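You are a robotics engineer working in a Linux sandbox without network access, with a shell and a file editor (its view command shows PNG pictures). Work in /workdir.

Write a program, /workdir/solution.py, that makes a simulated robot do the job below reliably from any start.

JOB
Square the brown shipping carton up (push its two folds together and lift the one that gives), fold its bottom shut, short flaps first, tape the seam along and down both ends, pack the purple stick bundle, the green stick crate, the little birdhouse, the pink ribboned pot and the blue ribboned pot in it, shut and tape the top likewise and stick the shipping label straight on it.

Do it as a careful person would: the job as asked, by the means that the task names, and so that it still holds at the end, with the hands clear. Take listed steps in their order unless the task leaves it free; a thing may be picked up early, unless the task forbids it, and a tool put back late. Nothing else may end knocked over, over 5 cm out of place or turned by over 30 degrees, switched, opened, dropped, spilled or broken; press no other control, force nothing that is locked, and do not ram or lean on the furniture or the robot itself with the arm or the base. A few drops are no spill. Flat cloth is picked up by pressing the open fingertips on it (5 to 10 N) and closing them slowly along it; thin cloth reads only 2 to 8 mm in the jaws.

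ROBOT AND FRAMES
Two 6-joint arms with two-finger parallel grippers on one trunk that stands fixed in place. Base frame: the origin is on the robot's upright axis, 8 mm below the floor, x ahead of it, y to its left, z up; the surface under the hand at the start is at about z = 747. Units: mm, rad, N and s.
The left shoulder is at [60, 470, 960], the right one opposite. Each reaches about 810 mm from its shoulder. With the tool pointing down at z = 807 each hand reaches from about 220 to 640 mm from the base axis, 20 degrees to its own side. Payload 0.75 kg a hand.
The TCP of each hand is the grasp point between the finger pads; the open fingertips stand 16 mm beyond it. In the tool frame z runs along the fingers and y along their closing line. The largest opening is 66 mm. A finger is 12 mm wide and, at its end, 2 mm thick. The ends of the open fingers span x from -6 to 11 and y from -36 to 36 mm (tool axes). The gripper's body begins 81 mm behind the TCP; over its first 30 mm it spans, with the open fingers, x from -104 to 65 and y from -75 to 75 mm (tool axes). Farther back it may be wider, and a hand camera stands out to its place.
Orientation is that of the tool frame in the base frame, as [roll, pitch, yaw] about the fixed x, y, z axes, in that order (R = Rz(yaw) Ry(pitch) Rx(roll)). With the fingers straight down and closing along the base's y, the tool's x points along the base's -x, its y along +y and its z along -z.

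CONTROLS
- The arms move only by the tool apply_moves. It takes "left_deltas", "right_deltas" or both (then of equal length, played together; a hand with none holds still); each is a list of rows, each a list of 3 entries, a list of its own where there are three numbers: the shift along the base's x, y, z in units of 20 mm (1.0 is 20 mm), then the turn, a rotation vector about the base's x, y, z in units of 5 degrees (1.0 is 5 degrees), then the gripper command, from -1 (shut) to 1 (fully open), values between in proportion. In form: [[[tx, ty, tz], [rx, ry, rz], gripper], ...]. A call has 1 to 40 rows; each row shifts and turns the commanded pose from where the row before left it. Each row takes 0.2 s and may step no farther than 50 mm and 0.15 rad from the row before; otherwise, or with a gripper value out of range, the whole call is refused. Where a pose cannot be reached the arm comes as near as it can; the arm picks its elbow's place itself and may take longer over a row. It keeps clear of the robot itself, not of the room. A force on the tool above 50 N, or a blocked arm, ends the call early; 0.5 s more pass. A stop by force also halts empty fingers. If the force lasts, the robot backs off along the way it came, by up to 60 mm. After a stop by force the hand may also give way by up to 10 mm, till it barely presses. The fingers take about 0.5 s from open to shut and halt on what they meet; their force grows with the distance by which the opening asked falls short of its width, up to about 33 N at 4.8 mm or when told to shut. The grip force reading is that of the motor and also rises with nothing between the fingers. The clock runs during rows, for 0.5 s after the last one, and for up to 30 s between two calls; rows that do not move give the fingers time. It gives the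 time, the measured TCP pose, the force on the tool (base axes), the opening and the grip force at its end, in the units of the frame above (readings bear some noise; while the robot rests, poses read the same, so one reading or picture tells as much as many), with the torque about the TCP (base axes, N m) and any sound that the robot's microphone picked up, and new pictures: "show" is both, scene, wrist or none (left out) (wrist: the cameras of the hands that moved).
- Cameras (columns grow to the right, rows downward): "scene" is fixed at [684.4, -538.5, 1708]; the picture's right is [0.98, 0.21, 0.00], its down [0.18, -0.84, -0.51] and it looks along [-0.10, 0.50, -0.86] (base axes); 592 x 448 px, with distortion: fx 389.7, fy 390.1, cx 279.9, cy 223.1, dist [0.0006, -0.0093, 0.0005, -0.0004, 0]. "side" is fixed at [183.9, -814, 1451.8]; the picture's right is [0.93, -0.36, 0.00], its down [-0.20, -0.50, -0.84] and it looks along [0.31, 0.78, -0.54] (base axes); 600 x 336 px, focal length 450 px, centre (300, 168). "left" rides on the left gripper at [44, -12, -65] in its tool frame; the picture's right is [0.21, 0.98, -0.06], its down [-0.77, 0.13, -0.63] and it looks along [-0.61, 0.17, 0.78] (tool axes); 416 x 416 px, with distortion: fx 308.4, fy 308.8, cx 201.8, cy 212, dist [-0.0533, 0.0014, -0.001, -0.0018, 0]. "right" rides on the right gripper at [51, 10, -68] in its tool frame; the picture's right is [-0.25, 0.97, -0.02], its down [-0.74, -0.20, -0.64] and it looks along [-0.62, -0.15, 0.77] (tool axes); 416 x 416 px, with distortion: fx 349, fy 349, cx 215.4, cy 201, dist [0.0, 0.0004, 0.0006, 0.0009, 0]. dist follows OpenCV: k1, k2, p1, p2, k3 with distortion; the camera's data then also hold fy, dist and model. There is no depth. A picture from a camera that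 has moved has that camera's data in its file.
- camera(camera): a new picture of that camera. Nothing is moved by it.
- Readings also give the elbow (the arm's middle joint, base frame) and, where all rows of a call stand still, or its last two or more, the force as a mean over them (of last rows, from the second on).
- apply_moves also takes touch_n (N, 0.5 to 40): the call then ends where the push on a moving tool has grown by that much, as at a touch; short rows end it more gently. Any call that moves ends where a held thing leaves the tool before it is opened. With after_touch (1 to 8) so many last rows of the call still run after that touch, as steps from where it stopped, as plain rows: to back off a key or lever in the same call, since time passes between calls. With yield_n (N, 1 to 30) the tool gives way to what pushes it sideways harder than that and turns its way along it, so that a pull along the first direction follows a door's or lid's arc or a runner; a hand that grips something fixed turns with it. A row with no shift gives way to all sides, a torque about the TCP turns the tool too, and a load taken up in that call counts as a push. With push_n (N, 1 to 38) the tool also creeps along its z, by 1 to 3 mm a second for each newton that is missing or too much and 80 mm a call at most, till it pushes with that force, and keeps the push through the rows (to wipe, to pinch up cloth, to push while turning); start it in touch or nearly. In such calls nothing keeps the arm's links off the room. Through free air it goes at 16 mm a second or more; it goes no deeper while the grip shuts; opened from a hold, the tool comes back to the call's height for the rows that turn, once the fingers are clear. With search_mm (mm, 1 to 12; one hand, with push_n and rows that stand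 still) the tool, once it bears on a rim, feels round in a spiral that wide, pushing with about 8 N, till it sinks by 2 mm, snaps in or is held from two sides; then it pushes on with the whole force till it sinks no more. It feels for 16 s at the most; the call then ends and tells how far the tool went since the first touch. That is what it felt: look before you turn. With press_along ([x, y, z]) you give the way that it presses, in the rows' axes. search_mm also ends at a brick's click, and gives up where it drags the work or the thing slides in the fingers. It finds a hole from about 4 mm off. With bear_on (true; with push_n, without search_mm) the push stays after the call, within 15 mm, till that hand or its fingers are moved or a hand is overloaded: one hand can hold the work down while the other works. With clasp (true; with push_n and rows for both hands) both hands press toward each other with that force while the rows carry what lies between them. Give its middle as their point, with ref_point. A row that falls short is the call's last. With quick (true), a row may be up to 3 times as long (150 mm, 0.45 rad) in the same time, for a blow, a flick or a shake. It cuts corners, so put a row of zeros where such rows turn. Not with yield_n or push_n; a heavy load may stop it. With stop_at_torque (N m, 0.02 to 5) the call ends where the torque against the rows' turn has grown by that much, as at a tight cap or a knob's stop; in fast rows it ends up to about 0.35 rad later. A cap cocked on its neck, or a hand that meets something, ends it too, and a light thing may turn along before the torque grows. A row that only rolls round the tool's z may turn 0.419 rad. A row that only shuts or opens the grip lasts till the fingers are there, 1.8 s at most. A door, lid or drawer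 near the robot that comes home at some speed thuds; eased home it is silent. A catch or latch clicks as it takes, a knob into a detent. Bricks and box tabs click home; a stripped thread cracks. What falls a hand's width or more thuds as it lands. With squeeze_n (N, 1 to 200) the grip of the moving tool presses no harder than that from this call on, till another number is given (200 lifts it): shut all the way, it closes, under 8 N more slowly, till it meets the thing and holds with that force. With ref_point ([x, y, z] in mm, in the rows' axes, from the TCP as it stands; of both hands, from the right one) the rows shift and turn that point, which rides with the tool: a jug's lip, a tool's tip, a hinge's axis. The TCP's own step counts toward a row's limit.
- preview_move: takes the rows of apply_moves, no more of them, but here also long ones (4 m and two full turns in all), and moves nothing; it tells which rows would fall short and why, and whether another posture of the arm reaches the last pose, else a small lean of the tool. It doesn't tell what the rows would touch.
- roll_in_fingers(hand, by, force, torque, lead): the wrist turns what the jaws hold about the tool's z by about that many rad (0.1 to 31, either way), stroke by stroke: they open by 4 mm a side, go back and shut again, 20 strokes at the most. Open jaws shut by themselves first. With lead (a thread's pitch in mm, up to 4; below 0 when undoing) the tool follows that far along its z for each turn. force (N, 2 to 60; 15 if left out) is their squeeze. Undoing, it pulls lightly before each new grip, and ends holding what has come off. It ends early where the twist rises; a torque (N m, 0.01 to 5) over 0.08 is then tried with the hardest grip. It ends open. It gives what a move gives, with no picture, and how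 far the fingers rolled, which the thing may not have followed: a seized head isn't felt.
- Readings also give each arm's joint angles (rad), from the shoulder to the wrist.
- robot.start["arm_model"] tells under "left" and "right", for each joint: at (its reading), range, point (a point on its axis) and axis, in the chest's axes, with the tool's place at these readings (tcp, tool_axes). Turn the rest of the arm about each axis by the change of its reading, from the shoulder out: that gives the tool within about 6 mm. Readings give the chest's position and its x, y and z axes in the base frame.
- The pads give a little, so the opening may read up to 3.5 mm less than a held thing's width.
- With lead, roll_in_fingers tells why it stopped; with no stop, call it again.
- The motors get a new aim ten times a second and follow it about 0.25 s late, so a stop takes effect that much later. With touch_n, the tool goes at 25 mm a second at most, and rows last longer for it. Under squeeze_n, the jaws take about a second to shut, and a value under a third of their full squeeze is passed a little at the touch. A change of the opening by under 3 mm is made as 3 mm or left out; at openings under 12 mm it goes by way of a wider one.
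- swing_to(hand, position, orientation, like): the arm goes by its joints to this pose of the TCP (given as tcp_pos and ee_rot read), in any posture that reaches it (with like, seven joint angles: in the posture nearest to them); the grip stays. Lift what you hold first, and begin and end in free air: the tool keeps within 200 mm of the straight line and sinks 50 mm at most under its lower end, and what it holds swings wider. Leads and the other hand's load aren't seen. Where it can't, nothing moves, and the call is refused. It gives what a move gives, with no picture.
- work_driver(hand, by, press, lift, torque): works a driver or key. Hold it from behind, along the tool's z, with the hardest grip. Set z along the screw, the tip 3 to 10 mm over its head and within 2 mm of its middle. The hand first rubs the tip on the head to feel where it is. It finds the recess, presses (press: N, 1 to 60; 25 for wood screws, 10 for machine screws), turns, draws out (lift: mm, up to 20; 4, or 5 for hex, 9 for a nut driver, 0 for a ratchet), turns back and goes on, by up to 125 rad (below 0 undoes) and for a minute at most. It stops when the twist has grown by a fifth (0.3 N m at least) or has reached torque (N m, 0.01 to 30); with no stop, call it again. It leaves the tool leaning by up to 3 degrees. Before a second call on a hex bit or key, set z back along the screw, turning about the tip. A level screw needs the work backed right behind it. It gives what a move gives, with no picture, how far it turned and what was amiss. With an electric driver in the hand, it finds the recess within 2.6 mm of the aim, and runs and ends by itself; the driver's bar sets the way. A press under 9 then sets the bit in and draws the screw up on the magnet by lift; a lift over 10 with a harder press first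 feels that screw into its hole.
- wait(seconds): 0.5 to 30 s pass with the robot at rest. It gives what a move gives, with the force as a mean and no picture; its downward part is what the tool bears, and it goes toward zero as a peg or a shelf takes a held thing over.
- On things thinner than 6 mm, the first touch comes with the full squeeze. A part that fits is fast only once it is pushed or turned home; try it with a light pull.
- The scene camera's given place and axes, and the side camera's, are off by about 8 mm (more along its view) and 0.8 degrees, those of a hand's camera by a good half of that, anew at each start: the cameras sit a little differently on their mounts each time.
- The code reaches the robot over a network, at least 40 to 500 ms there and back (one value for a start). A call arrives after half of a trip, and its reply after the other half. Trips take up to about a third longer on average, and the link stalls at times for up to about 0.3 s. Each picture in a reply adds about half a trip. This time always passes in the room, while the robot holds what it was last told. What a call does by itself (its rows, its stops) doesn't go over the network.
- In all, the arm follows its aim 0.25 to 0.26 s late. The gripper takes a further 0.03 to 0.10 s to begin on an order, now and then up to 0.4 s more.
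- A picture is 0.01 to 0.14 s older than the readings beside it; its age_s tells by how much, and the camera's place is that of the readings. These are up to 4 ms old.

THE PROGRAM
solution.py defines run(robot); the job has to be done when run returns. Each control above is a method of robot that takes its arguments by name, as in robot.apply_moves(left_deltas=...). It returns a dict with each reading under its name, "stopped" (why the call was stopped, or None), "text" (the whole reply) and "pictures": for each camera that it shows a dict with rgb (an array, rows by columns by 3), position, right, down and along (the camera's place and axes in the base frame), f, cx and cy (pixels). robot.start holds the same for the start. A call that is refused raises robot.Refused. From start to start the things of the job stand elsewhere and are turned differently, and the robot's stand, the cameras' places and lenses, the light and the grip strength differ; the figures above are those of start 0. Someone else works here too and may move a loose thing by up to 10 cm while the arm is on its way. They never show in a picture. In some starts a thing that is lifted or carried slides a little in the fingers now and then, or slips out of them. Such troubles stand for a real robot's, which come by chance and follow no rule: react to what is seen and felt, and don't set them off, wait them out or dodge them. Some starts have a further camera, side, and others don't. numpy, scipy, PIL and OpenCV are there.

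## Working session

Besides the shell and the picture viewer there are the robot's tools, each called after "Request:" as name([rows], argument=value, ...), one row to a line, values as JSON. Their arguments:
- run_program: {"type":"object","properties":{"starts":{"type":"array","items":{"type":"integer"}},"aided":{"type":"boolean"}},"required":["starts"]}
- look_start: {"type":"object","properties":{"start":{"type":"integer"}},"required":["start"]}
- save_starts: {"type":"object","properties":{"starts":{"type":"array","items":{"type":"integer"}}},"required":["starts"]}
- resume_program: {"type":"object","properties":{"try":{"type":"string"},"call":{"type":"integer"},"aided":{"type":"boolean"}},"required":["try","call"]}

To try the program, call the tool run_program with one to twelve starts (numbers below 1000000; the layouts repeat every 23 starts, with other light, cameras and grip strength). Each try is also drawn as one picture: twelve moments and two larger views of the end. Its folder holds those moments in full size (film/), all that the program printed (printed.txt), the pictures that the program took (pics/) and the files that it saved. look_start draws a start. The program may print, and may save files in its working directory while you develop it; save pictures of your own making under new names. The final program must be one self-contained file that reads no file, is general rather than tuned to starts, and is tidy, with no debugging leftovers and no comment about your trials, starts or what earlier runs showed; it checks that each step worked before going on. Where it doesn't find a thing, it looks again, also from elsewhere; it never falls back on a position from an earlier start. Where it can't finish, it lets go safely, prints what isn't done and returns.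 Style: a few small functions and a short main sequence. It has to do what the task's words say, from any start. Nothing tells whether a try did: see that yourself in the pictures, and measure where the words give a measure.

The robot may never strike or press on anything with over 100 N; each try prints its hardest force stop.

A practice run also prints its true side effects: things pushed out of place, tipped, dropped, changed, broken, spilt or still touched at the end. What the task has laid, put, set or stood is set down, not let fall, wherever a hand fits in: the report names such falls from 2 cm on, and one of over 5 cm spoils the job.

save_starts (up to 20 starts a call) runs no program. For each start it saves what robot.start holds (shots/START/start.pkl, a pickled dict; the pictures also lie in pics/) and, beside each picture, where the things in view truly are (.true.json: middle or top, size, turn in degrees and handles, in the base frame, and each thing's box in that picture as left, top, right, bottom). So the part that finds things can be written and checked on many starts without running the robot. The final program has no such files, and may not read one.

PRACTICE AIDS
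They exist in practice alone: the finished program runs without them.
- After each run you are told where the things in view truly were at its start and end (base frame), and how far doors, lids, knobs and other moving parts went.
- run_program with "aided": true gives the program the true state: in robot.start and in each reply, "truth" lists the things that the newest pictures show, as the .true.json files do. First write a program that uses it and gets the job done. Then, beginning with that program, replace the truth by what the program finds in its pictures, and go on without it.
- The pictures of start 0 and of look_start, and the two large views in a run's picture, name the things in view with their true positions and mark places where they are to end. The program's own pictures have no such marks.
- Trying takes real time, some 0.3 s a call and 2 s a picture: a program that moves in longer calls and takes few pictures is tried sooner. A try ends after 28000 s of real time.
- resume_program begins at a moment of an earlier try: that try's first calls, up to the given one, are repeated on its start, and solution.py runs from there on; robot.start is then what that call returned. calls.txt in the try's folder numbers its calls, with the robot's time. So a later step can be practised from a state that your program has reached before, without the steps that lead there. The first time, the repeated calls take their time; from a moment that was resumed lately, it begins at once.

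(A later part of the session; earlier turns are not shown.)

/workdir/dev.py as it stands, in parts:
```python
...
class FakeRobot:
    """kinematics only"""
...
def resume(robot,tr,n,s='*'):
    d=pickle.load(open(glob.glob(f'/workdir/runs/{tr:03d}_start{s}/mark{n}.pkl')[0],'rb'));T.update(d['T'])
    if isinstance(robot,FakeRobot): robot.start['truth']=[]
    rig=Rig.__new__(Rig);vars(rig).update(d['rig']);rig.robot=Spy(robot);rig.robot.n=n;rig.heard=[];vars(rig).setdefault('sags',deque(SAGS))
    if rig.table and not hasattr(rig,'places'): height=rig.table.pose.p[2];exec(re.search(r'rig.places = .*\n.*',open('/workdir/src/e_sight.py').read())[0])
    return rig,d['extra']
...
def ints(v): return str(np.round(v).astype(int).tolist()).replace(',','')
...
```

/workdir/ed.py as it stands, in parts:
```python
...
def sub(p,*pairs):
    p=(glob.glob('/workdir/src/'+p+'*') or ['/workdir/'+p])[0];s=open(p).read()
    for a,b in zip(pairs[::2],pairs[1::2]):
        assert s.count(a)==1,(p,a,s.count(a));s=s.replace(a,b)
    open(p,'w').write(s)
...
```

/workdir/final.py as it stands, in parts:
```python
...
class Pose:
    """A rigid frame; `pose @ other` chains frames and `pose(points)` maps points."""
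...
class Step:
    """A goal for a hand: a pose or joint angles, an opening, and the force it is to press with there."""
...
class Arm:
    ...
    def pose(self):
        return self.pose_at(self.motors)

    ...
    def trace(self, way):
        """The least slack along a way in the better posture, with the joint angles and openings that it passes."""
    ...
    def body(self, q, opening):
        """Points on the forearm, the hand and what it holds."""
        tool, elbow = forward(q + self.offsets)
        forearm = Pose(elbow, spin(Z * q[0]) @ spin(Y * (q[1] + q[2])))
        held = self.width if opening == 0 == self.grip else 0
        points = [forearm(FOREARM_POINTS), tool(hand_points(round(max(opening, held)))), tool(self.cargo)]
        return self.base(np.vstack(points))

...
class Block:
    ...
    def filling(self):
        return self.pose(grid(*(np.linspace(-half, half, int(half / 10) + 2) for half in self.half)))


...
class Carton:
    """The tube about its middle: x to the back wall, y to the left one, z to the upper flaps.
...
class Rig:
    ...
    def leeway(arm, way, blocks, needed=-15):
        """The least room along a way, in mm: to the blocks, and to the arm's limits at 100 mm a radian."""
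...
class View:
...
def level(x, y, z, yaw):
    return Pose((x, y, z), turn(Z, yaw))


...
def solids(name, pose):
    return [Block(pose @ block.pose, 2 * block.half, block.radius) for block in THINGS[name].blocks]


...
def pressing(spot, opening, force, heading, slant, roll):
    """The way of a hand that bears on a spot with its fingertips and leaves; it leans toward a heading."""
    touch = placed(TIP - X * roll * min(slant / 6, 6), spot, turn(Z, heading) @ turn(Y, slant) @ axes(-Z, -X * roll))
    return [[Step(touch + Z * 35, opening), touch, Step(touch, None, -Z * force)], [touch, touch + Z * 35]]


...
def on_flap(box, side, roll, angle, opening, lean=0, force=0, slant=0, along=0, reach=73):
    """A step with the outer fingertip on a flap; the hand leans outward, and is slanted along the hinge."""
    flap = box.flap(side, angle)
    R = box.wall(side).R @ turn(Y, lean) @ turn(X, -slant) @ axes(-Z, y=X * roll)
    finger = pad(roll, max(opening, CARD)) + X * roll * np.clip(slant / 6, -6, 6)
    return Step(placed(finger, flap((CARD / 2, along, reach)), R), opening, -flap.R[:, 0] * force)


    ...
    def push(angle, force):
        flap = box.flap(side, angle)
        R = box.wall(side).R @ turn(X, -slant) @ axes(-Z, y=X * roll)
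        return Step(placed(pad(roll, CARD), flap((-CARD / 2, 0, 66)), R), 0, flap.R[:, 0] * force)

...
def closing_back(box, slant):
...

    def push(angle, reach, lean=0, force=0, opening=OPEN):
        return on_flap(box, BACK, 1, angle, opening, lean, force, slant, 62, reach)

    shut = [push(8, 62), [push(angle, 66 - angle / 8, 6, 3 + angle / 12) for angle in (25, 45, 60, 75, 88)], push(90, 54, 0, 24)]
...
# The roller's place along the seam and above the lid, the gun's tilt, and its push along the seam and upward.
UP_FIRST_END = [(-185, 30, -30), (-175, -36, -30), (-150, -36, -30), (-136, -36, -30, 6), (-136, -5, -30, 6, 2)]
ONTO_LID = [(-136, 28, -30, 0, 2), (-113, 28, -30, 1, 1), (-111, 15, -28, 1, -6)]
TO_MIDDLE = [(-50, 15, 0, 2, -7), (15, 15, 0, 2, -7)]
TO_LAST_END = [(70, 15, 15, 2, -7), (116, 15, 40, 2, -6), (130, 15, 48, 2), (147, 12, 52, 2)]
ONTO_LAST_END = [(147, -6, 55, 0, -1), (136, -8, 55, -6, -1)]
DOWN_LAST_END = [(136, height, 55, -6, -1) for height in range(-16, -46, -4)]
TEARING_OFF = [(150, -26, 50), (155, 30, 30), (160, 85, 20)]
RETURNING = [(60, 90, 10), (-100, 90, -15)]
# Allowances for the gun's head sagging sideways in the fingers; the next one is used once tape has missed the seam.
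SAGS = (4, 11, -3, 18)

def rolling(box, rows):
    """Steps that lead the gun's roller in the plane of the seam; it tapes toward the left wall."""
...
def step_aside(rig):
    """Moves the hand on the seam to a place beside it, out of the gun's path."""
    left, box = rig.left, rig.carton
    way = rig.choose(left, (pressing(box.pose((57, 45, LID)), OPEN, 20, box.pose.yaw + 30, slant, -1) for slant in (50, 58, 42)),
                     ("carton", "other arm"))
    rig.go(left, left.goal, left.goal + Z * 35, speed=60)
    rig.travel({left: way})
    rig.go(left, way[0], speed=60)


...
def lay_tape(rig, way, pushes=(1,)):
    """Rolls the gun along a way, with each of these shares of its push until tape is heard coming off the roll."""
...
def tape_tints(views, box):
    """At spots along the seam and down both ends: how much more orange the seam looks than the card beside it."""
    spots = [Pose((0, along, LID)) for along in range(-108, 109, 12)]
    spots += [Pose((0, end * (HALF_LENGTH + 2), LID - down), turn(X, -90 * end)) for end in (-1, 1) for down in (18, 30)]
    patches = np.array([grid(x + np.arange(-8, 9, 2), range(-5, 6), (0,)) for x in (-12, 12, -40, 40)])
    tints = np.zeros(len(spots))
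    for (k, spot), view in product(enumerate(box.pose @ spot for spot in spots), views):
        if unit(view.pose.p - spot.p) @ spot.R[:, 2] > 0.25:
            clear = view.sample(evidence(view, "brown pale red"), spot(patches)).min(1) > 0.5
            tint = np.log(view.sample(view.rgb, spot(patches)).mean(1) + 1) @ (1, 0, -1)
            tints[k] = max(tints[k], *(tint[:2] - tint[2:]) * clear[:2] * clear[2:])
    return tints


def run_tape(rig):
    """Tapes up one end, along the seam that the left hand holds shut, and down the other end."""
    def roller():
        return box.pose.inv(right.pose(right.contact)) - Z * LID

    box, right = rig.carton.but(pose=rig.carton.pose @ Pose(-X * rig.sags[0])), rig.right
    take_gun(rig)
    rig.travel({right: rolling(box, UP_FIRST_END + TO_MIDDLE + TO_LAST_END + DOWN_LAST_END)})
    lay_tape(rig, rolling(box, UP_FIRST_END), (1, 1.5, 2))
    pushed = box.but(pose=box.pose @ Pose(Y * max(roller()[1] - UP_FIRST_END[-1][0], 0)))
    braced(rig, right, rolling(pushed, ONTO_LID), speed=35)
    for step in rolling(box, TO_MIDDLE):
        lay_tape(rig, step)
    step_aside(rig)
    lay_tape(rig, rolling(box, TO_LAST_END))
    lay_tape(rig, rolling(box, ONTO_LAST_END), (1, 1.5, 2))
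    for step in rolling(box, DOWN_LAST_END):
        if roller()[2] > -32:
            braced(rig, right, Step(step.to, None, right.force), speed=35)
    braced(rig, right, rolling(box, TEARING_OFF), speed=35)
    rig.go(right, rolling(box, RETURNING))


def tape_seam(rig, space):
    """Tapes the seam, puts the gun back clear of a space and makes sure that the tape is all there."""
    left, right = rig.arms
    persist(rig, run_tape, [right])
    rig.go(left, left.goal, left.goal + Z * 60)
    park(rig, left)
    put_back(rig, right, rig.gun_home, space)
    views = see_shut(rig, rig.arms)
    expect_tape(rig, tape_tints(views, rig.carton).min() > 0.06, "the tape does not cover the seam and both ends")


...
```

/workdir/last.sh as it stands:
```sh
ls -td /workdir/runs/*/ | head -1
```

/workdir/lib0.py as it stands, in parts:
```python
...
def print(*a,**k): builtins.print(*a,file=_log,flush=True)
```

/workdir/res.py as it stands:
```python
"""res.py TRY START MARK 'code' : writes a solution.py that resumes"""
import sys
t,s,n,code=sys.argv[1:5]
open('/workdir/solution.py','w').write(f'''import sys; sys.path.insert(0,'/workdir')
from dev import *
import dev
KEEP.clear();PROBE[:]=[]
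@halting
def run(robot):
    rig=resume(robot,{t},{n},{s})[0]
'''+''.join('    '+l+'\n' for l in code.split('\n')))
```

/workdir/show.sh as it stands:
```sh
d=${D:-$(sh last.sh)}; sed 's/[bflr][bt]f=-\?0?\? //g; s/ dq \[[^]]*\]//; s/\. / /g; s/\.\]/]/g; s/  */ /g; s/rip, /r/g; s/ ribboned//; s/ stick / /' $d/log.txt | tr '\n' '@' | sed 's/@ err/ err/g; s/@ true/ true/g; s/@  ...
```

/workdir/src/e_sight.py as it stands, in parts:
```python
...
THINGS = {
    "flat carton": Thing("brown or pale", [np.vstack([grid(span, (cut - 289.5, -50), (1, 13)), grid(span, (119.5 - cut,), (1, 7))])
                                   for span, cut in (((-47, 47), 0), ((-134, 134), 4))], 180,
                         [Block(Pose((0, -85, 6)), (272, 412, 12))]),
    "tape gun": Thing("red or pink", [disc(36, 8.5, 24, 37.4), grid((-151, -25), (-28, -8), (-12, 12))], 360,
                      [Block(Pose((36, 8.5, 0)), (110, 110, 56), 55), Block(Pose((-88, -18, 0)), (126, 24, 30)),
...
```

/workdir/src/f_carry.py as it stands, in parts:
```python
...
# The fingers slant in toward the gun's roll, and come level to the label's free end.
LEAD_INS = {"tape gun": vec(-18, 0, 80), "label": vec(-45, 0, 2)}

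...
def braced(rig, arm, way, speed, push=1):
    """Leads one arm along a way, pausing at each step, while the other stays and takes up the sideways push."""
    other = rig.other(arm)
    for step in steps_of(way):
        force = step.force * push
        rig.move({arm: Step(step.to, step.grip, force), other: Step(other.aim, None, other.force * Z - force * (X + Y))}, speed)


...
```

Request:
resume_program(try="108_start52", call=663, aided=true)

```text
start 52: the program ran to its end; ended at 1618 s after 185 calls; force stops 0; side effects: none; picture: runs/112_start52/film.png
truly, at the start (base frame, mm): brown shipping carton middle [394.0, -118.0, 735.0], turned -81.0 degrees; purple stick bundle middle [375.0, 45.0, 746.0], turned -174.0 degrees; brown shipping carton inside top [350.0, -125.0, 822.0], turned -81.0 degrees; green stick crate middle [484.0, 112.0, 750.0], turned 178.0 degrees; little birdhouse middle [602.0, 25.0, 765.0], turned -90.0 degrees; pink ribboned pot middle [617.0, 179.0, 764.0], turned 133.0 degrees; blue ribboned pot middle [606.0, -208.0, 764.0], turned -114.0 degrees; shipping label middle [651.0, -456.0, 809.0], turned -107.0 degrees; brown shipping carton back wall middle [419.0, -286.0, 745.0], turned to 178.0 degrees (shut 90.0, open 0.0); brown shipping carton back bottom flap middle [326.0, -300.0, 745.0], turned to 0.0 degrees (shut 90.0, open 0.0); brown shipping carton right wall middle [424.0, -321.0, 738.0], turned to 2.0 degrees (shut 90.0, open 0.0); brown shipping carton right bottom flap middle [335.0, -334.0, 738.0], turned to -0.0 degrees (shut 90.0, open 0.0); brown shipping carton back top flap middle [512.0, -272.0, 745.0], turned to 0.0 degrees (shut 90.0, open 0.0); brown shipping carton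 right top flap middle [513.0, -307.0, 738.0], turned to -0.0 degrees (shut 90.0, open 0.0); brown shipping carton front bottom flap middle [301.0, -132.0, 735.0], turned to 0.0 degrees (shut 90.0, open 0.0); red tape gun middle [382.0, -518.0, 763.0], turned -17.0 degrees
truly, at the end (base frame, mm): brown shipping carton middle [322.0, -84.0, 870.0], turned -44.0 degrees; purple stick bundle middle [437.0, 193.0, 746.0], turned 166.0 degrees; brown shipping carton inside top [382.0, -21.0, 915.0], turned -44.0 degrees; green stick crate middle [540.0, 202.0, 750.0], turned 90.0 degrees; little birdhouse middle [607.0, 104.0, 765.0], turned -106.0 degrees; pink ribboned pot middle [628.0, 210.0, 764.0], turned 121.0 degrees; blue ribboned pot middle [623.0, -194.0, 764.0], turned -117.0 degrees; shipping label middle [651.0, -456.0, 809.0], turned -107.0 degrees; brown shipping carton front bottom flap middle [352.0, -52.0, 921.0], turned to 90.3 degrees (shut 90.0, open 0.0); brown shipping carton right bottom flap middle [441.0, -76.0, 917.0], turned to 90.0 degrees (shut 90.0, open 0.0); brown shipping carton right wall middle [472.0, -107.0, 870.0], turned to 88.2 degrees (shut 90.0, open 0.0); brown shipping carton back bottom flap middle [415.0, 7.0, 921.0], turned to 90.3 degrees (shut 90.0, open 0.0); brown shipping carton left bottom flap middle [326.0, 31.0, 917.0], turned to 90.0 degrees (shut 90.0, open 0.0); brown shipping carton front top flap middle [322.0, -84.0, 776.0], turned to 0.1 degrees (shut 90.0, open 0.0); brown shipping carton right top flap middle [472.0, -107.0, 780.0], turned to -0.0 degrees (shut 90.0, open 0.0); brown shipping carton back wall middle [445.0, 39.0, 870.0], turned to 91.8 degrees (shut 90.0, open 0.0)
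truly, parts that move: brown shipping carton back wall turns from 90 (shut) to 0 (open) degrees: 178 at the start, 91.7 to 178 on the way, 91.8 at the end; brown shipping carton back bottom flap turns from 90 (shut) to 0 (open) degrees: 0 at the start, 0 to 90.3 on the way, 90.3 at the end; brown shipping carton right wall turns from 90 (shut) to 0 (open) degrees: 2 at the start, 2 to 88.3 on the way, 88.2 at the end; brown shipping carton right bottom flap turns from 90 (shut) to 0 (open) degrees: -0 at the start, -0 to 90 on the way, 90 at the end; brown shipping carton back top flap turns from 90 (shut) to 0 (open) degrees: 0 at the start, 0 to 0.1 on the way, -0 at the end; brown shipping carton right top flap turns from 90 (shut) to 0 (open) degrees: -0 at the start, -0 to -0 on the way, -0 at the end; brown shipping carton front bottom flap turns from 90 (shut) to 0 (open) degrees: 0 at the start, 0 to 90.3 on the way, 90.3 at the end; brown shipping carton left bottom flap turns from 90 (shut) to 0 (open) degrees: 90 at the start, 90 to 90 on the way, 90 at the end
```

```bash
cd /workdir && sh show.sh | cut -c1-130
```

```text
684 box [391 -24 872] moved [-32 23] -6 shear 0 [88 90 88 90] 0.98 4 true lsr=7 bw=92 walls off [2 -2 -1] [-1 2 -1] [0 0 -1] [1 -1
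(20, 28, 1) [-1 -162 26] box [-88 2 1] -43.0 left [-1 4 16] F [0 -3 23] [1 0 6]
(20, 28, 1) [0 -137 28] box [-88 2 1] -43.0 left [-1 4 16] F [-1 -2 24] [14 -6 -4]
(20, 28, 1) [0 -131 28] box [-88 3 1] -43.0 left [-1 6 15] F [-2 -4 28] [13 -18 -3]
708 box [390 -23 872] moved [-1 1] -0 shear 0 [90 90 86 90] 0.99 2 true lsr=7 bw=92 walls off [2 0 -1] [-1 3 -1] [0 1 -1] [1 1 -1]
 unsettled 713 left [-2 0 -2] [1 0 6 -1 -9] [0 0 4 3 -3] [0 0 -2 -4 0] [-2 0 2 -1 1]
(20, 28, -1) [1 -161 27] box [-88 0 1] -43.0 left [-2 3 18] F [-2 -7 24] [2 -2 5]
(20, 28, -1) [0 -138 27] box [-88 0 1] -43.0 left [-2 3 18] F [-2 -8 24] [15 -7 -5]
(20, 28, -1) [-1 -131 27] box [-88 3 1] -43.0 left [-2 5 18] F [-2 -6 28] [13 -18 -4]
735 box [389 -22 872] moved [-1 1] 0 shear 0 [89 90 87 90] 0.99 2 true lsr=7 bw=92 walls off [2 0 -1] [-3 4 -1] [0 1 -1] [0 2 -1]
(20, 36, 1) [-1 -159 29] box [-88 1 1] -43.0 left [-1 6 15] F [-5 -16 27] [2 -1 5]
(20, 36, 1) [0 -140 29] box [-88 1 1] -43.0 left [-1 6 15] F [-5 -15 27] [15 -7 -5]
(20, 36, 1) [0 -132 30] box [-88 2 1] -43.0 left [-1 7 15] F [-3 -6 26] [13 -18 -4]
761 box [389 -22 872] moved [1 1] -1 shear 0 [89 90 86 90] 0.99 2 true lsr=7 bw=92 walls off [2 0 -1] [0 4 -1] [0 2 -1] [2 2 -1]
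(20, 36, -1) [1 -159 27] box [-89 0 1] -43.0 left [-1 4 18] F [-1 -5 26] [1 -2 5]
(20, 36, -1) [0 -137 26] box [-89 0 1] -43.0 left [-1 4 18] F [-1 -6 25] [15 -6 -5]
(20, 36, -1) [2 -132 28] box [-89 1 1] -43.0 left [-2 6 18] F [-2 0 29] [14 -18 -4]
786 box [389 -21 872] moved [0 0] 0 shear 0 [90 90 86 90] 0.99 2 true lsr=7 bw=92 walls off [2 0 -1] [-1 3 -1] [0 1 -1] [1 2 -1]
(20, 44, 1) [1 -157 27] box [-89 2 1] -43.0 left [-2 8 14] F [-4 -15 24] [1 0 5]
(20, 44, 1) [1 -139 26] box [-89 2 1] -43.0 left [-2 8 14] F [-4 -15 23] [14 -6 -4]
(20, 44, 1) [1 -131 28] box [-89 4 1] -43.0 left [-1 9 13] F [-3 -5 23] [14 -18 -3]
819 box [387 -22 872] moved [-2 0] -1 shear 0 [90 90 86 90] 0.99 2 true lsr=7 bw=92 walls off [2 0 -1] [-2 3 -1] [-1 1 -1]
(20, 44, -1) [-1 -162 27] box [-89 1 1] -44.0 left [-2 8 17] F [-3 -10 25] [1 -1 5]
(20, 44, -1) [2 -140 28] box [-89 1 1] -44.0 left [-2 8 17] F [-3 -10 26] [15 -7 -4]
(20, 44, -1) [1 -133 27] box [-89 1 1] -44.0 left [-2 8 17] F [-3 -5 29] [14 -18 -5]
848 box [386 -23 872] moved [-1 -1] -0 shear 0 [88 90 87 90] 0.99 2 true lsr=7 bw=92 walls off [2 1 -1] [-1 3 -1] [0 2 -1] [0 2 -1
```

```bash
cd /workdir && cat > an35.py <<'E'
from dev import *
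rig=resume(FakeRobot(6),108,663,52)[0];left,right=rig.arms
right.cargo=GUN_GRIP.inv(np.vstack([b.filling() for b in solids('tape gun',Pose())]));right.grip=0;right.width=22
print(list(rig.room))
for x,y,z,yaw in ((398,-44,782,53),(405,-52,804,57),(390,-40,782,48),(414,-30,871,49),(390,-35,885,40)):
    box=Carton(level(x,y,z,yaw),upper=SHUT)
    B=[b for k,v in rig.room.items() if k not in THINGS and k!='carton' for b in v]
    print((x,y,z,yaw),'last',{(t,h):(int(100*right.trace(w)[0]),int(rig.leeway(right,w,B))) for t,h in ((55,-34),(55,-45),(62,-45),(70,-45)) for w in [rolling(box,[(136,h,t)])]},
      'first',{(t,h):(int(100*right.trace(w)[0]),int(rig.leeway(right,w,B))) for t,h in ((-30,-36),(-40,-40)) for w in [rolling(box,[(-185,30,t),(-175,h,t)])]})
    def gap(lp,rows):
        P=np.vstack([right.body(*r) for r in right.trace(rolling(box,rows))[1]]);s,r=left.trace([Step(lp,OPEN)])
        from scipy.spatial import cKDTree
        return int(cKDTree(P).query(left.body(*r[0]))[0].min()),int(100*s)
    print('   phase1',{s:gap(on_flap(box,BACK,1,90,OPEN,0,0,s,62,54).to,TO_MIDDLE) for s in (58,44,38,30)})
    for px,h in ((57,30),(60,15),(60,0)):
        print('   phase2',px,h,{s:gap(pressing(box.pose((px,45,LID)),OPEN,20,yaw+h,s,-1)[0][1],TO_MIDDLE+TO_LAST_END+TEARING_OFF) for s in (50,42,36,30)})
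E
python3 an35.py
```

```text
['table', 'stand', 'board', 'label', 'pink ribboned pot', 'purple stick bundle', 'green stick crate', 'little birdhouse', 'blue ribboned pot', 'carton', 'tape gun']
(398, -44, 782, 53) last {(55, -34): (29, 15), (55, -45): (29, 4), (62, -45): (29, -13), (70, -45): (29, -35)} first {(-30, -36): (28, 28), (-40, -40): (28, 23)}
   phase1 {58: (18, 28), 44: (17, 28), 38: (16, 29), 30: (11, 29)}
   phase2 57 30 {50: (4, 28), 42: (3, 29), 36: (3, 29), 30: (2, 29)}
   phase2 60 15 {50: (15, 28), 42: (14, 29), 36: (3, 29), 30: (2, 29)}
   phase2 60 0 {50: (24, 29), 42: (23, 29), 36: (7, 29), 30: (8, 29)}
(405, -52, 804, 57) last {(55, -34): (29, 29), (55, -45): (29, 26), (62, -45): (29, 8), (70, -45): (29, -13)} first {(-30, -36): (28, 28), (-40, -40): (28, 25)}
   phase1 {58: (18, 28), 44: (17, 28), 38: (16, 29), 30: (11, 29)}
   phase2 57 30 {50: (4, 28), 42: (3, 29), 36: (3, 29), 30: (2, 29)}
   phase2 60 15 {50: (15, 28), 42: (14, 29), 36: (3, 29), 30: (2, 29)}
   phase2 60 0 {50: (24, 29), 42: (23, 29), 36: (7, 29), 30: (8, 29)}
(390, -40, 782, 48) last {(55, -34): (29, 15), (55, -45): (29, 4), (62, -45): (29, -13), (70, -45): (28, -35)} first {(-30, -36): (29, 29), (-40, -40): (29, 23)}
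   phase1 {58: (18, 29), 44: (17, 28), 38: (16, 29), 30: (11, 29)}
   phase2 57 30 {50: (4, 28), 42: (3, 29), 36: (3, 29), 30: (2, 29)}
   phase2 60 15 {50: (15, 29), 42: (14, 29), 36: (3, 29), 30: (2, 29)}
   phase2 60 0 {50: (24, 27), 42: (23, 29), 36: (7, 29), 30: (8, 29)}
(414, -30, 871, 49) last {(55, -34): (29, 29), (55, -45): (29, 29), (62, -45): (29, 29), (70, -45): (29, 29)} first {(-30, -36): (28, 28), (-40, -40): (28, 28)}
   phase1 {58: (18, 28), 44: (17, 29), 38: (16, 29), 30: (11, 29)}
   phase2 57 30 {50: (4, 29), 42: (3, 29), 36: (3, 29), 30: (2, 29)}
   phase2 60 15 {50: (15, 29), 42: (14, 29), 36: (3, 29), 30: (2, 29)}
   phase2 60 0 {50: (24, 29), 42: (23, 29), 36: (7, 29), 30: (8, 29)}
(390, -35, 885, 40) last {(55, -34): (28, 28), (55, -45): (28, 28), (62, -45): (28, 28), (70, -45): (28, 28)} first {(-30, -36): (29, 29), (-40, -40): (29, 29)}
   phase1 {58: (18, 28), 44: (17, 29), 38: (16, 29), 30: (11, 29)}
   phase2 57 30 {50: (4, 29), 42: (3, 29), 36: (3, 29), 30: (2, 29)}
   phase2 60 15 {50: (15, 29), 42: (14, 29), 36: (3, 29), 30: (2, 29)}
   phase2 60 0 {50: (24, 18), 42: (23, 19), 36: (7, 19), 30: (8, 20)}
```

```bash
cd /workdir && cat ed.py; python3 - <<'E'
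from ed import *
sub('i_','''(-150, -36, -30), (-136, -36, -30, 6), (-136, -5, -30, 6, 2)]
ONTO_LID = [(-136, 28, -30, 0, 2), (-113, 28, -30, 1, 1), (-111, 15, -28, 1, -6)]
TO_MIDDLE = [(-50, 15, 0, 2, -7), (15, 15, 0, 2, -7)]''','''(-150, -36, -30), (-136, -36, -30, 7), (-136, -6, -30, 7, 2)]
ONTO_LID = [(-136, 8, -30, 3, 2), (-135, 25, -30, 0, 2), (-113, 25, -30, 1, 1), (-111, 15, -28, 1, -6), (-50, 15, 0, 2, -7)]
TO_MIDDLE = [(15, 15, 0, 2, -7)]''',
'''ONTO_LAST_END = [(147, -6, 55, 0, -1), (136, -8, 55, -6, -1)]
DOWN_LAST_END = [(136, height, 55, -6, -1) for height in range(-16, -46, -4)]
TEARING_OFF = [(150, -26, 50),''','''DOWN_LAST_END = [(147, -4, 55, 0, -1), (136, -6, 55, -7, -1), (136, -22, 55, -7, -1), (136, -42, 52, -7, -1)]
TEARING_OFF = [(150, -32, 48),''',
'SAGS = (4, 11, -3, 18)','SAGS = (3, 3, 10, -3)',
'''pressing(box.pose((57, 45, LID)), OPEN, 20, box.pose.yaw + 30, slant, -1) for slant in (50, 58, 42)),
                     ("carton", "other arm"))''','''pressing(box.pose((62, 45, LID)), OPEN, 20, box.pose.yaw + heading, 39, -1) for heading in (0, 15, 30)),
                     ("carton", "other arm"))''',
'''    def roller():
        return box.pose.inv(right.pose(right.contact)) - Z * LID

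''','',
'UP_FIRST_END + TO_MIDDLE + TO_LAST_END','UP_FIRST_END + ONTO_LID + TO_LAST_END',
'''    pushed = box.but(pose=box.pose @ Pose(Y * max(roller()[1] - UP_FIRST_END[-1][0], 0)))
    braced(rig, right, rolling(pushed, ONTO_LID), speed=35)
    for step in rolling(box, TO_MIDDLE):
        lay_tape(rig, step)
''','''    lay_tape(rig, rolling(box, ONTO_LID))
    lay_tape(rig, rolling(box, TO_MIDDLE))
''',
'''    lay_tape(rig, rolling(box, ONTO_LAST_END), (1, 1.5, 2))
    for step in rolling(box, DOWN_LAST_END):
        if roller()[2] > -32:
            braced(rig, right, Step(step.to, None, right.force), speed=35)
    log('   end',ints(roller()))
''','''    lay_tape(rig, rolling(box, DOWN_LAST_END), (1, 1.5, 2))
''','@ (1, 0, -1)','@ (1, -1, 0)','.min() > 0.06','.min() > 0.05','how much more orange the seam looks','how much redder the seam looks')
sub('h_','''    def push(angle, reach, lean=0, force=0, opening=OPEN):
        return on_flap(box, BACK, 1, angle, opening, lean, force, slant, 62, reach)
''','''    def push(angle, reach, lean=0, force=0, opening=OPEN):
        return on_flap(box, BACK, 1, angle, opening, lean, force, np.interp(angle, (45, 88), (slant, GRIPPING_SLANT)), 62, reach)
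''')
sub('i_','heading, 39, -1)','heading, GRIPPING_SLANT, -1)')
sub('f_','LEAD_INS = ','''# Fingers that lean much farther than this touch a surface with their smooth backs, not with their pads.
GRIPPING_SLANT = 39
LEAD_INS = ''')
E
grep -n 'ONTO_LAST\|TO_MIDDLE\|rolling' src/[j-l]*.py; cat src/k_label.py; sed -n 45,140p src/f_carry.py
```

```text
import glob
def sub(p,*pairs):
    p=(glob.glob('/workdir/src/'+p+'*') or ['/workdir/'+p])[0];s=open(p).read()
    for a,b in zip(pairs[::2],pairs[1::2]):
        assert s.count(a)==1,(p,a,s.count(a));s=s.replace(a,b)
    open(p,'w').write(s)
def put(p,name,text):
    """replaces a top-level def"""
    import re
    p=(glob.glob('/workdir/src/'+p+'*') or ['/workdir/'+p])[0];s=open(p).read()
    m=re.search(r'^def '+name+r'\(.*?(?=\n+\S|\n*\Z)',s,re.S|re.M);assert m,name
    s=s[:m.start()]+text.strip('\n')+s[m.end():] if text else s[:m.start()].rstrip('\n')+s[m.end():]
    open(p,'w').write(s)


# ---------------------------------------------------------------- the label

PEELING = [(-5, 0, 8), (-20, 0, 20), (-45, 0, 40), (-70, 0, 120)]
LAYING = [(14, 0, 90), (14, 0, 55), (7, 0, 35), (3, 0, 20), (1, 0, 7)]


def label_hold(pitch):
    """A hand that pinches the label's free end, about its middle; x leads to the other end."""
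    return placed(TIP, -X * 39, turn(Y, pitch) @ axes(X, x=Y))


def dab(rig, spot, along, slants):
    """Presses the left fingertips on the label; returns the way off it."""
    way = rig.choose(rig.left, (pressing(spot(X * along), 40, 8, spot.yaw, *style) for style in product(slants, ROLLS)),
                     ("carton", "other arm"))
    rig.travel({rig.left: way})
    rig.go(rig.left, way[0], speed=50)
    return way[1]


def peel_label(rig):
    right = rig.right
    pick_up(rig, right, "label", [label_hold(pitch) for pitch in (20, 28, 35)])
    feeder = remember(rig, "label", rig.things["label"])
    right.cargo = grid((-38, 38), (-20, 20), (16, 116))
    rig.go(right, [right.goal + feeder.R @ shift for shift in PEELING], speed=40);log('   peeled',right.width)


def lay_label(rig, spot):
    """Lays the label on a spot with the right hand and presses it down with the left."""
    left, right = rig.arms
    laying = [spot @ (label_hold(20) + shift) for shift in LAYING]
    rig.travel({right: laying})
    rig.go(right, laying, speed=40);probe(rig,'laid')
    right.unload()
    rig.go(left, dab(rig, spot, 38, (30, 15)))
    lift = dab(rig, spot, 3, (30, 15))
    rig.go(right, Step(right.goal + Z * 3, 9), None, None, right.goal + spot.R @ (-34, 0, 5), speed=30)
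    rig.go(right, right.goal + spot.R @ (-60, 0, 45))
    park(rig, right)
    rig.go(left, lift)
    rig.go(left, dab(rig, spot, -38, (45, 55, 30)))


def stick_label(rig):
    """Sticks the label along the front flap and makes sure that it lies straight there."""
    spot = rig.carton.pose @ level(-44, 0, LID, 90)
    park(rig, rig.left)
    peel_label(rig)
    lay_label(rig, spot)
    park(rig, rig.left)
    label, fit = locate(view_carton(rig, rig.carton, rig.arms), "label", spot, Block(spot, (160, 120, 50)));seen_log(rig,'label',label,fit);log('   on lid',ints((spot.inv@label).p),(rig.carton.pose.inv@label).yaw)
    expect(fit > 0.6, "the label is not on the carton")
    expect(abs((rig.carton.pose.inv @ label).yaw - 90) < 10, "the label is not straight")
            rig.travel(ways)
            return ways
    raise Trouble(f"the {name} does not stay in its place")


def carried_along(way, motion):
    if isinstance(way, (list, tuple)):
        return [carried_along(leg, motion) for leg in way]
    step = Step.of(way)
    return Step(step.to and motion @ step.to, step.grip, motion.R @ step.force)


def reaching(name, pose, hold):
    """The way of a hand to its hold on a thing."""
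    before = hold + LEAD_INS.get(name, Z * 25 - hold.R[:, 2] * 55)
    return [Step(pose @ before, np.clip(THINGS[name].widths[1] + 20, 30, OPEN)), Step(pose @ hold)]


def holding(name, tilt):
    return Pose(Z * (GOODS[name][0] - abs(tilt) / 7), turn(Y, tilt) @ DOWN)


def holds(name, tilt, skew=0):
    """The poses of a hand on a thing, in the thing's frame; it may be askew as far as the open jaws allow."""
    if name not in GOODS:
        return [GUN_GRIP, GUN_GRIP @ Pose(-X * 8, turn(Z, 180))] * (tilt == skew == 0)
    step, width = GOODS[name][1], 2 * THINGS[name].blocks[0].half[1]
    fits = abs(skew) <= min(OPEN - width, step / 2)
    return [Pose(R=turn(Z, angle + skew)) @ holding(name, tilt) for angle in range(0, 360, step) if fits]


def access(rig, arm, name, pose, tilt, blocks):
    return max(rig.leeway(arm, reaching(name, pose, hold), blocks) for hold in holds(name, tilt))


def close_in(rig, arm, name, hold):
    """Leads open fingers round a thing, with a last look from half way."""
    def halfway():
        before, grip = reaching(name, rig.things[name], hold)
        rig.go(arm, before.to.toward(grip.to, 0.42), speed=60)
        rig.settle(arm)

    if name in GOODS:
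        halfway()
        pose, fit, _ = fit_thing([snap(rig, arm)], name, [rig.things[name]]);log('   closer %.2f'%fit,(pose.p-rig.things[name].p)@arm.pose.R[:,:2])
        expect(apart(pose, rig.things[name]) < 15, f"the {name} is not where it was")
        remember(rig, name, pose)
        halfway()
    rig.go(arm, rig.things[name] @ hold, speed=50);centred_log(rig,arm,name)
    expect(np.linalg.norm(arm.pose.p - arm.goal.p) < 9, f"a finger has met the {name}")
    rig.settle(arm)


def pick_up(rig, arm, name, grips):
    """Grips a thing with the first of these poses in its own frame that the hand has room for."""
    def plan(pose):
        return {arm: rig.choose(arm, (reaching(name, pose, hold) for hold in grips), [name])}

    grip = approach(rig, name, plan)[arm][-1].to
    hold = rig.things[name].inv @ grip
    close_in(rig, arm, name, hold)
    rig.go(arm, SHUTTING);log(rig.robot.n,'grip',name,arm.name,arm.width)
    least, most = THINGS[name].widths
    expect(least <= arm.width <= most, f"the fingers did not shut on the {name} as they should")
    arm.held, arm.hold, arm.load = name, hold, (THINGS[name].kg, hold.inv(X * 10))
    arm.cargo = np.vstack([block.outline(-1, 1) for block in solids(name, hold.inv)])
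    del rig.room[name]


def lifting(rig, arm, pose):
    """The way up of a hand with its load. Held level, the gun would sag in the fingers, so it is tipped on its head first."""
    def tipped(pitch, roll):
        gun = pose @ placed(arm.hold.p, arm.hold.p, turn(X - 0.6 * Z, roll) @ turn(Y, pitch)) @ arm.hold
        return gun + Z * (grip(arm.cargo)[:, 2].min() - gun(arm.cargo)[:, 2].min())

    grip = pose @ arm.hold
    if arm.held not in GOODS:
        ways = ([*(tipped(*part * angles) for part in (0, 0.3, 0.65, 1)), tipped(*angles) + Z * 60]
                for angles in grid((40, 33, 27, 21, 15), (30, -30, 0), (0,))[:, :2])
        with suppress(Trouble):
            return rig.choose(arm, ways, ["table"], -4, -6)
    return [grip + Z * 15, grip + Z * 70]


def hoist(rig, arm):
    rig.go(arm, lifting(rig, arm, rig.things[arm.held]), speed=80)


def lower(rig, arm, grip, wider):
    """Sets down what a hand holds and opens the fingers by so much; returns where the thing then stands."""
    name, pose = arm.held, grip @ arm.hold.inv
    rig.go(arm, Step(grip + -Z, None, -2 * Z), speed=40)
    arm.unload()
    rig.go(arm, Step(grip, min(arm.width + wider, OPEN)), None, None)
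    return remember(rig, name, pose)
```

```bash
cd /workdir && sed -i 's/np.interp(angle, (45, 88), (slant, GRIPPING_SLANT))/GRIPPING_SLANT if angle == 90 else slant/' src/h_fold.py; sed -n '/mark 1048/,$p' runs/106_start47/log.txt | cut -c1-200 | head -20; sed -n '/mark 1116/,$p' runs/106_start51/log.txt | cut -c1-200 | head; sed -n '/mark 1005/,$p' runs/106_start48/log.txt | cut -c1-200 | head -30; grep -B3 -A1 'finger has met' runs/106_start48/log.txt | cut -c1-150;  grep -B3 -A6 'is not where' runs/106_start50/log.txt | cut -c1-150; grep -B5 -A1 "missed the carton" runs/106_start4[78]/log.txt | cut -c1-180
```

```text
== mark 1048 7 shutting and taping its top 461s clock 2416
1057 saw label [623 -422 831] -8 0.93 err [-15 -3 7]
1062 saw+ label [636 -421 824] -5 0.94 err [-3 -2 0]
   lag [-0.7 -1.2  1.1]
!! STOP call 1072 stopped in row 2 (right hand): the force on the tool passed its limit at 50 N (the readings are from after the
TROUBLE stopped in row 2 (right hand): the force on the tool passed its limit at 50 N (the readings are from after the stop); the commanded pose is now the measured one ['stick_label51', 'peel_label25
== mark 1073 trouble
1101 box [401 -49 801] moved [1 0] 0 shear 0 [88 90 88 90] 0.98 4
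     true bbf=90 lbf=90 fbf=90 rbf=90 btf=90 ltf=90 ftf=90 rtf=90 bw=90 walls off [2 0 0] [0 1 0] [2 1 0] [0 0 0]
1108 saw label [624 -424 830] -7 0.95 err [-14 -6 6]
1113 saw+ label [635 -420 824] -6 0.93 err [-3 -2 0]
   lag [-1.3  0.1  0.3]
1118 grip label right 0.0
   peeled 0.0
TROUBLE the right arm cannot reach [ 491. -173.  916.] ['stick_label52', 'lay_label41', 'go69', 'move55', 'leg270']
== mark 1131 trouble
1160 box [401 -53 801] moved [1 -4] -1 shear 0 [88 90 88 90] 0.82 4
     true bbf=90 lbf=90 fbf=90 rbf=90 btf=90 ltf=90 ftf=90 rtf=90 bw=90 walls off [2 0 0] [0 2 0] [2 2 0] [1 0 0]
1168 saw label [691 -467 836] -41 0.84 err [320 -378 -17]
1173 saw+ label [663 -405 824] -3 0.47 err [292 -316 -30]
== mark 1116 7 shutting and taping its top 409s clock 2153
1124 saw label [670 -320 804] 0 0.94 err [-12 -1 0]
   unsettled 1129 right [2 -1 3] [-2 -1 3 -2 1] [0 2 3 -1 -4] [1 -1 -4 2 3] [-2 -2 0 -6 -4]
   lag [0.5 1.1 0.3]
1131 grip label right 0.3
   peeled 0.3
TROUBLE the right arm cannot reach [ 488. -169.  896.] ['stick_label52', 'lay_label41', 'go69', 'move55', 'leg270']
== mark 1145 trouble
1172 box [398 -45 782] moved [0 0] 0 shear 0 [87 90 86 90] 0.83 4
     true bbf=90 lbf=90 fbf=90 rbf=90 lsr=7 btf=90 ltf=90 ftf=90 rtf=90 bw=91 walls off [0 0 -1] [-2 2 -1] [-2 1 -1] [-1 2 -1]
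== mark 1005 6 packing it 596s clock 2090
1013 near 0.91
1038 box [369 -41 790] moved [0 0] -1 shear 0 [-4 -39 -6 -37] 0.94 4
     true bbf=90 lbf=90 fbf=90 rbf=90 lsr=7 btf=-7 ltf=-37 ftf=-7 rtf=-38 bw=92 walls off [3 -2 0] [1 2 0] [0 -1 0] [3 1 0]
1046 near 0.92
   pinch 3.5 0.0
TROUBLE the fingers missed a short flap ['seal10', 'fold_shut125', 'tuck_in114', 'expect23']
== mark 1048 trouble
1073 box [382 -54 790] moved [13 -13] -1 shear 0 [-5 -26 -6 -27] 0.94 4
     true bbf=90 lbf=90 fbf=90 rbf=90 lsr=7 btf=-7 ltf=-26 ftf=-7 rtf=-28 bw=92 walls off [3 -1 0] [-1 3 0] [0 0 0] [1 2 0]
1083 near 0.91
   pinch 3.1 0.0
TROUBLE the fingers missed a short flap ['seal10', 'fold_shut125', 'tuck_in114', 'expect23']
== mark 1085 trouble
1106 box [392 -63 790] moved [9 -9] -1 shear 0 [-3 -22 -7 -27] 0.94 4
     true bbf=90 lbf=90 fbf=90 rbf=90 lsr=7 btf=-7 ltf=-22 ftf=-7 rtf=-28 bw=92 walls off [4 0 0] [1 3 0] [0 0 0] [4 3 0]
1115 near 0.91
   pinch 2.4 2.4
1127 box [390 -61 790] moved [12 -13] -1 shear 0 [24 48 -6 95] 0.92 2
     true bbf=90 lbf=90 fbf=90 rbf=90 lsr=7 btf=-7 ltf=48 ftf=-7 rtf=6 bw=92 walls off [5 -1 0] [0 3 0] [3 1 0] [3 2 0]
!! STOP call 1131 stopped in row 21 (left hand): the arm was blocked; the commanded pose is now the measured one
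TROUBLE stopped in row 21 (left hand): the arm was blocked; the commanded pose is now the measured one ['seal10', 'fold_shut129', 'go69', 'move56', 'play34', 'expect23']
== mark 1132 trouble
HALT Halt() [16, 6, 121, 60, 137]
   closer 0.87 [0.7 0.1]
  ~ 632 left hand out of reach, approached as far as the arm can: row 1 (row 1: the arm would meet the robot's body; short by 9.0 mm and 0.0 rad)
   lag [ -3.7   0.3 -55.2] centred -0.4
TROUBLE a finger has met the purple stick bundle ['pack88', 'stow62', 'pick_up103', 'close_in92', 'expect23']
== mark 634 trouble
--
   closer 0.87 [0.1 0. ]
  ~ 695 left hand out of reach, approached as far as the arm can: row 1 (row 1: the arm would meet the robot's body; short by 8.0 mm and 0.0 rad)
   lag [ -2.3  -0.8 -54.3] centred 1.0
TROUBLE a finger has met the purple stick bundle ['pack88', 'stow62', 'pick_up103', 'close_in92', 'expect23']
== mark 697 trouble
aside purple stick bundle left [440 185] to [440 221] 48
170 saw purple stick bundle [441 186 735] -53 0.81 err [2 -2]
   closer 0.00 [20.4 -3.5]
TROUBLE the purple stick bundle is not where it was ['make_room98', '<genexpr>98', 'put_aside75', 'pick_up103', 'close_in88', 'expect23']
== mark 176 trouble
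flat to [430 0 735] -12
aside purple stick bundle left [441 186] to [441 212] 34
185 saw purple stick bundle [430 194 735] -34 0.00 err [52 27]
188 saw+ purple stick bundle [379 163 735] -60 0.92 err [1 -4]
192 saw purple stick bundle [379 166 735] -59 0.88 err [1 0]
runs/106_start47/log.txt-     true bbf=90 lbf=90 fbf=90 rbf=90 ftf=2 bw=92 walls off [2 0 0] [0 2 0] [3 2 0] [0 0 0]
runs/106_start47/log.txt-tints [77 81 79 74 72 43 40]
runs/106_start47/log.txt-== mark 429 4 shutting and taping its bottom 356s clock 1032
runs/106_start47/log.txt-439 near 0.99
runs/106_start47/log.txt-448 topple 0.0
runs/106_start47/log.txt:TROUBLE the fingers missed the carton's flap ['turn_over174', 'lay_down169', 'carry_carton112', 'expect23']
runs/106_start47/log.txt-== mark 451 trouble
--
runs/106_start48/log.txt-     true bbf=90 lbf=90 fbf=90 rbf=90 lsr=7 ftf=2 bw=92 walls off [3 -1 0] [-1 4 0] [1 1 0] [1 2 0]
runs/106_start48/log.txt-tints [55 59 58 68 68 57 45]
runs/106_start48/log.txt-== mark 444 4 shutting and taping its bottom 310s clock 966
runs/106_start48/log.txt-451 near 0.96
runs/106_start48/log.txt-461 topple 0.0
runs/106_start48/log.txt:TROUBLE the fingers missed the carton's flap ['turn_over174', 'lay_down169', 'carry_carton112', 'expect23']
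runs/106_start48/log.txt-== mark 464 trouble
```

```bash
cd /workdir && sed -n 1,12p runs/106_start48/log.txt | cut -c1-220; grep -n 'purple' runs/106_start48/log.txt | cut -c1-140 | tail -14; sed -n 1070,1073p runs/106_start47/calls.txt | cut -c1-400; grep -n 'PLATFORM\|"stand"' src/*.py | cut -c1-220
```

```text
cal 7583 12928 0.25 [-0.5  0.3  0.1  1.9  0.1  2.1] [ 0.3  0.2 -0.  -0.3 -0.4  2.2]
162 saw flat carton [280 204 738] 12 0.99 err [0 0]
162 saw tape gun [434 -186 767] 89 0.94 err [-3 3]
162 saw label [706 -200 813] -12 0.93 err [-8 5 0]
162 saw purple stick bundle [250 452 738] 4 0.90 err [0 -1]
162 saw green stick crate [445 302 738] 70 0.85 err [-2 1]
162 saw little birdhouse [378 402 738] -72 0.91 err [-1 0]
162 saw pink ribboned pot [429 450 738] 0 0.92 err [-2 0]
162 saw blue ribboned pot [523 441 738] 0 0.89 err [-3 2]
== mark 162 0 finding the things 283s clock 349
flat to [430 80 738] 0
aside tape gun right [434 -186] to [515 -331] -48
5:162 saw purple stick bundle [250 452 738] 4 0.90 err [0 -1]
92:602 saw+ purple stick bundle [247 453 738] 5 0.88 err [-3 0]
98:623 saw purple stick bundle [250 454 738] 5 0.88 err [0 1]
104:TROUBLE a finger has met the purple stick bundle ['pack88', 'stow62', 'pick_up103', 'close_in92', 'expect23']
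108:663 saw+ purple stick bundle [247 453 738] 5 0.87 err [-3 0]
114:687 saw purple stick bundle [250 454 738] 5 0.88 err [0 1]
120:TROUBLE a finger has met the purple stick bundle ['pack88', 'stow62', 'pick_up103', 'close_in92', 'expect23']
124:725 saw+ purple stick bundle [248 453 738] 5 0.87 err [-3 0]
130:744 saw purple stick bundle [251 453 738] 5 0.81 err [1 1]
133:754 grip purple stick bundle left 29.0
1070 2477.4 s apply_moves
1071 2478.4 s apply_moves
1072 2479.8 s apply_moves
1073 2480.2 s camera
src/e_sight.py:274:                "stand": [Block(Pose((0, 0, 735)), (360, 1400, 200))], "board": [leaning_board(views, spots, height)]}
```

```bash
cd /workdir && python3 res.py 106 48 1005 "PROBE[:]=['scene'];old=Rig.both
def both(self,ways,**k):
    ways=[steps_of(w) for w in ways]
    for st in zip(*ways):
        old(self,st,**k);probe(rig)
        if ways[0][0].grip==45: rig.robot.camera(camera='right');qs(rig)
bend_flaps(rig,(BACK,FRONT),gathering,(35,45),-10)
Rig.both=both
tuck_in(rig)"
```

```text
(no output)
```

Request:
resume_program(try="106_start48", call=1005, aided=true)

```text
start 48: the program ran to its end; ended at 2195 s after 69 calls; force stops 0; side effects: pc carton left top is still touched; picture: runs/113_start48/film.png
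truly, at the start (base frame, mm): brown shipping carton middle [280.0, 204.0, 735.0], turned -79.0 degrees; purple stick bundle middle [250.0, 453.0, 745.0], turned 4.0 degrees; brown shipping carton inside top [237.0, 195.0, 821.0], turned -79.0 degrees; green stick crate middle [447.0, 301.0, 749.0], turned 70.0 degrees; little birdhouse middle [378.0, 403.0, 764.0], turned 108.0 degrees; pink ribboned pot middle [431.0, 450.0, 763.0], turned 63.0 degrees; blue ribboned pot middle [526.0, 440.0, 763.0], turned -73.0 degrees; shipping label middle [713.0, -205.0, 808.0], turned -102.0 degrees; brown shipping carton back wall middle [314.0, 37.0, 744.0], turned to 178.0 degrees (shut 90.0, open 0.0); brown shipping carton back bottom flap middle [222.0, 19.0, 744.0], turned to 0.0 degrees (shut 90.0, open 0.0); brown shipping carton back top flap middle [406.0, 55.0, 744.0], turned to 0.0 degrees (shut 90.0, open 0.0); brown shipping carton left wall middle [274.0, 238.0, 742.0], turned to 2.0 degrees (shut 90.0, open 0.0); brown shipping carton left bottom flap middle [185.0, 220.0, 742.0], turned to 0.0 degrees (shut 90.0, open 0.0); brown shipping carton front top flap middle [372.0, 222.0, 735.0], turned to 0.0 degrees (shut 90.0, open 0.0); brown shipping carton left top flap middle [362.0, 256.0, 742.0], turned to 0.0 degrees (shut 90.0, open 0.0); red tape gun middle [437.0, -189.0, 762.0], turned 89.0 degrees
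truly, at the end (base frame, mm): brown shipping carton middle [445.0, 7.0, 785.0], turned -47.0 degrees; purple stick bundle middle [383.0, -29.0, 752.0], turned 163.0 degrees; brown shipping carton inside top [381.0, -52.0, 741.0], turned -47.0 degrees; green stick crate middle [392.0, -107.0, 756.0], turned -105.0 degrees; little birdhouse middle [460.0, -87.0, 771.0], turned -16.0 degrees; pink ribboned pot middle [330.0, -77.0, 769.0], turned -73.0 degrees; blue ribboned pot middle [376.0, 27.0, 771.0], turned -12.0 degrees; shipping label middle [713.0, -205.0, 808.0], turned -102.0 degrees; brown shipping carton left top flap middle [294.0, 42.0, 874.0], turned to -12.2 degrees (shut 90.0, open 0.0); brown shipping carton right top flap middle [480.0, -158.0, 870.0], turned to -28.4 degrees (shut 90.0, open 0.0); brown shipping carton left wall middle [301.0, 36.0, 785.0], turned to 87.7 degrees (shut 90.0, open 0.0); brown shipping carton right wall middle [466.0, -144.0, 785.0], turned to 87.7 degrees (shut 90.0, open 0.0); brown shipping carton back top flap middle [316.0, -120.0, 879.0], turned to -9.3 degrees (shut 90.0, open 0.0); brown shipping carton front top flap middle [448.0, 10.0, 879.0], turned to -5.8 degrees (shut 90.0, open 0.0); brown shipping carton right bottom flap middle [435.0, -113.0, 738.0], turned to 89.7 degrees (shut 90.0, open 0.0); brown shipping carton left bottom flap middle [331.0, 5.0, 738.0], turned to 89.7 degrees (shut 90.0, open 0.0)
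truly, parts that move: brown shipping carton back wall turns from 90 (shut) to 0 (open) degrees: 178 at the start, 90.2 to 178 on the way, 92.3 at the end; brown shipping carton back bottom flap turns from 90 (shut) to 0 (open) degrees: 0 at the start, -4 to 90.3 on the way, 90 at the end; brown shipping carton back top flap turns from 90 (shut) to 0 (open) degrees: 0 at the start, -78.8 to 6.9 on the way, -9.3 at the end; brown shipping carton left wall turns from 90 (shut) to 0 (open) degrees: 2 at the start, 2 to 89.8 on the way, 87.7 at the end; brown shipping carton left bottom flap turns from 90 (shut) to 0 (open) degrees: 0 at the start, 0 to 96 on the way, 89.7 at the end; brown shipping carton front top flap turns from 90 (shut) to 0 (open) degrees: 0 at the start, -77.2 to 10 on the way, -5.8 at the end; brown shipping carton left top flap turns from 90 (shut) to 0 (open) degrees: 0 at the start, -76.3 to 0 on the way, -12.2 at the end; light switch rocker turns from -7 (shut) to 7 (open) degrees: 7 at the start, 7 to 7 on the way, 7 at the end
```

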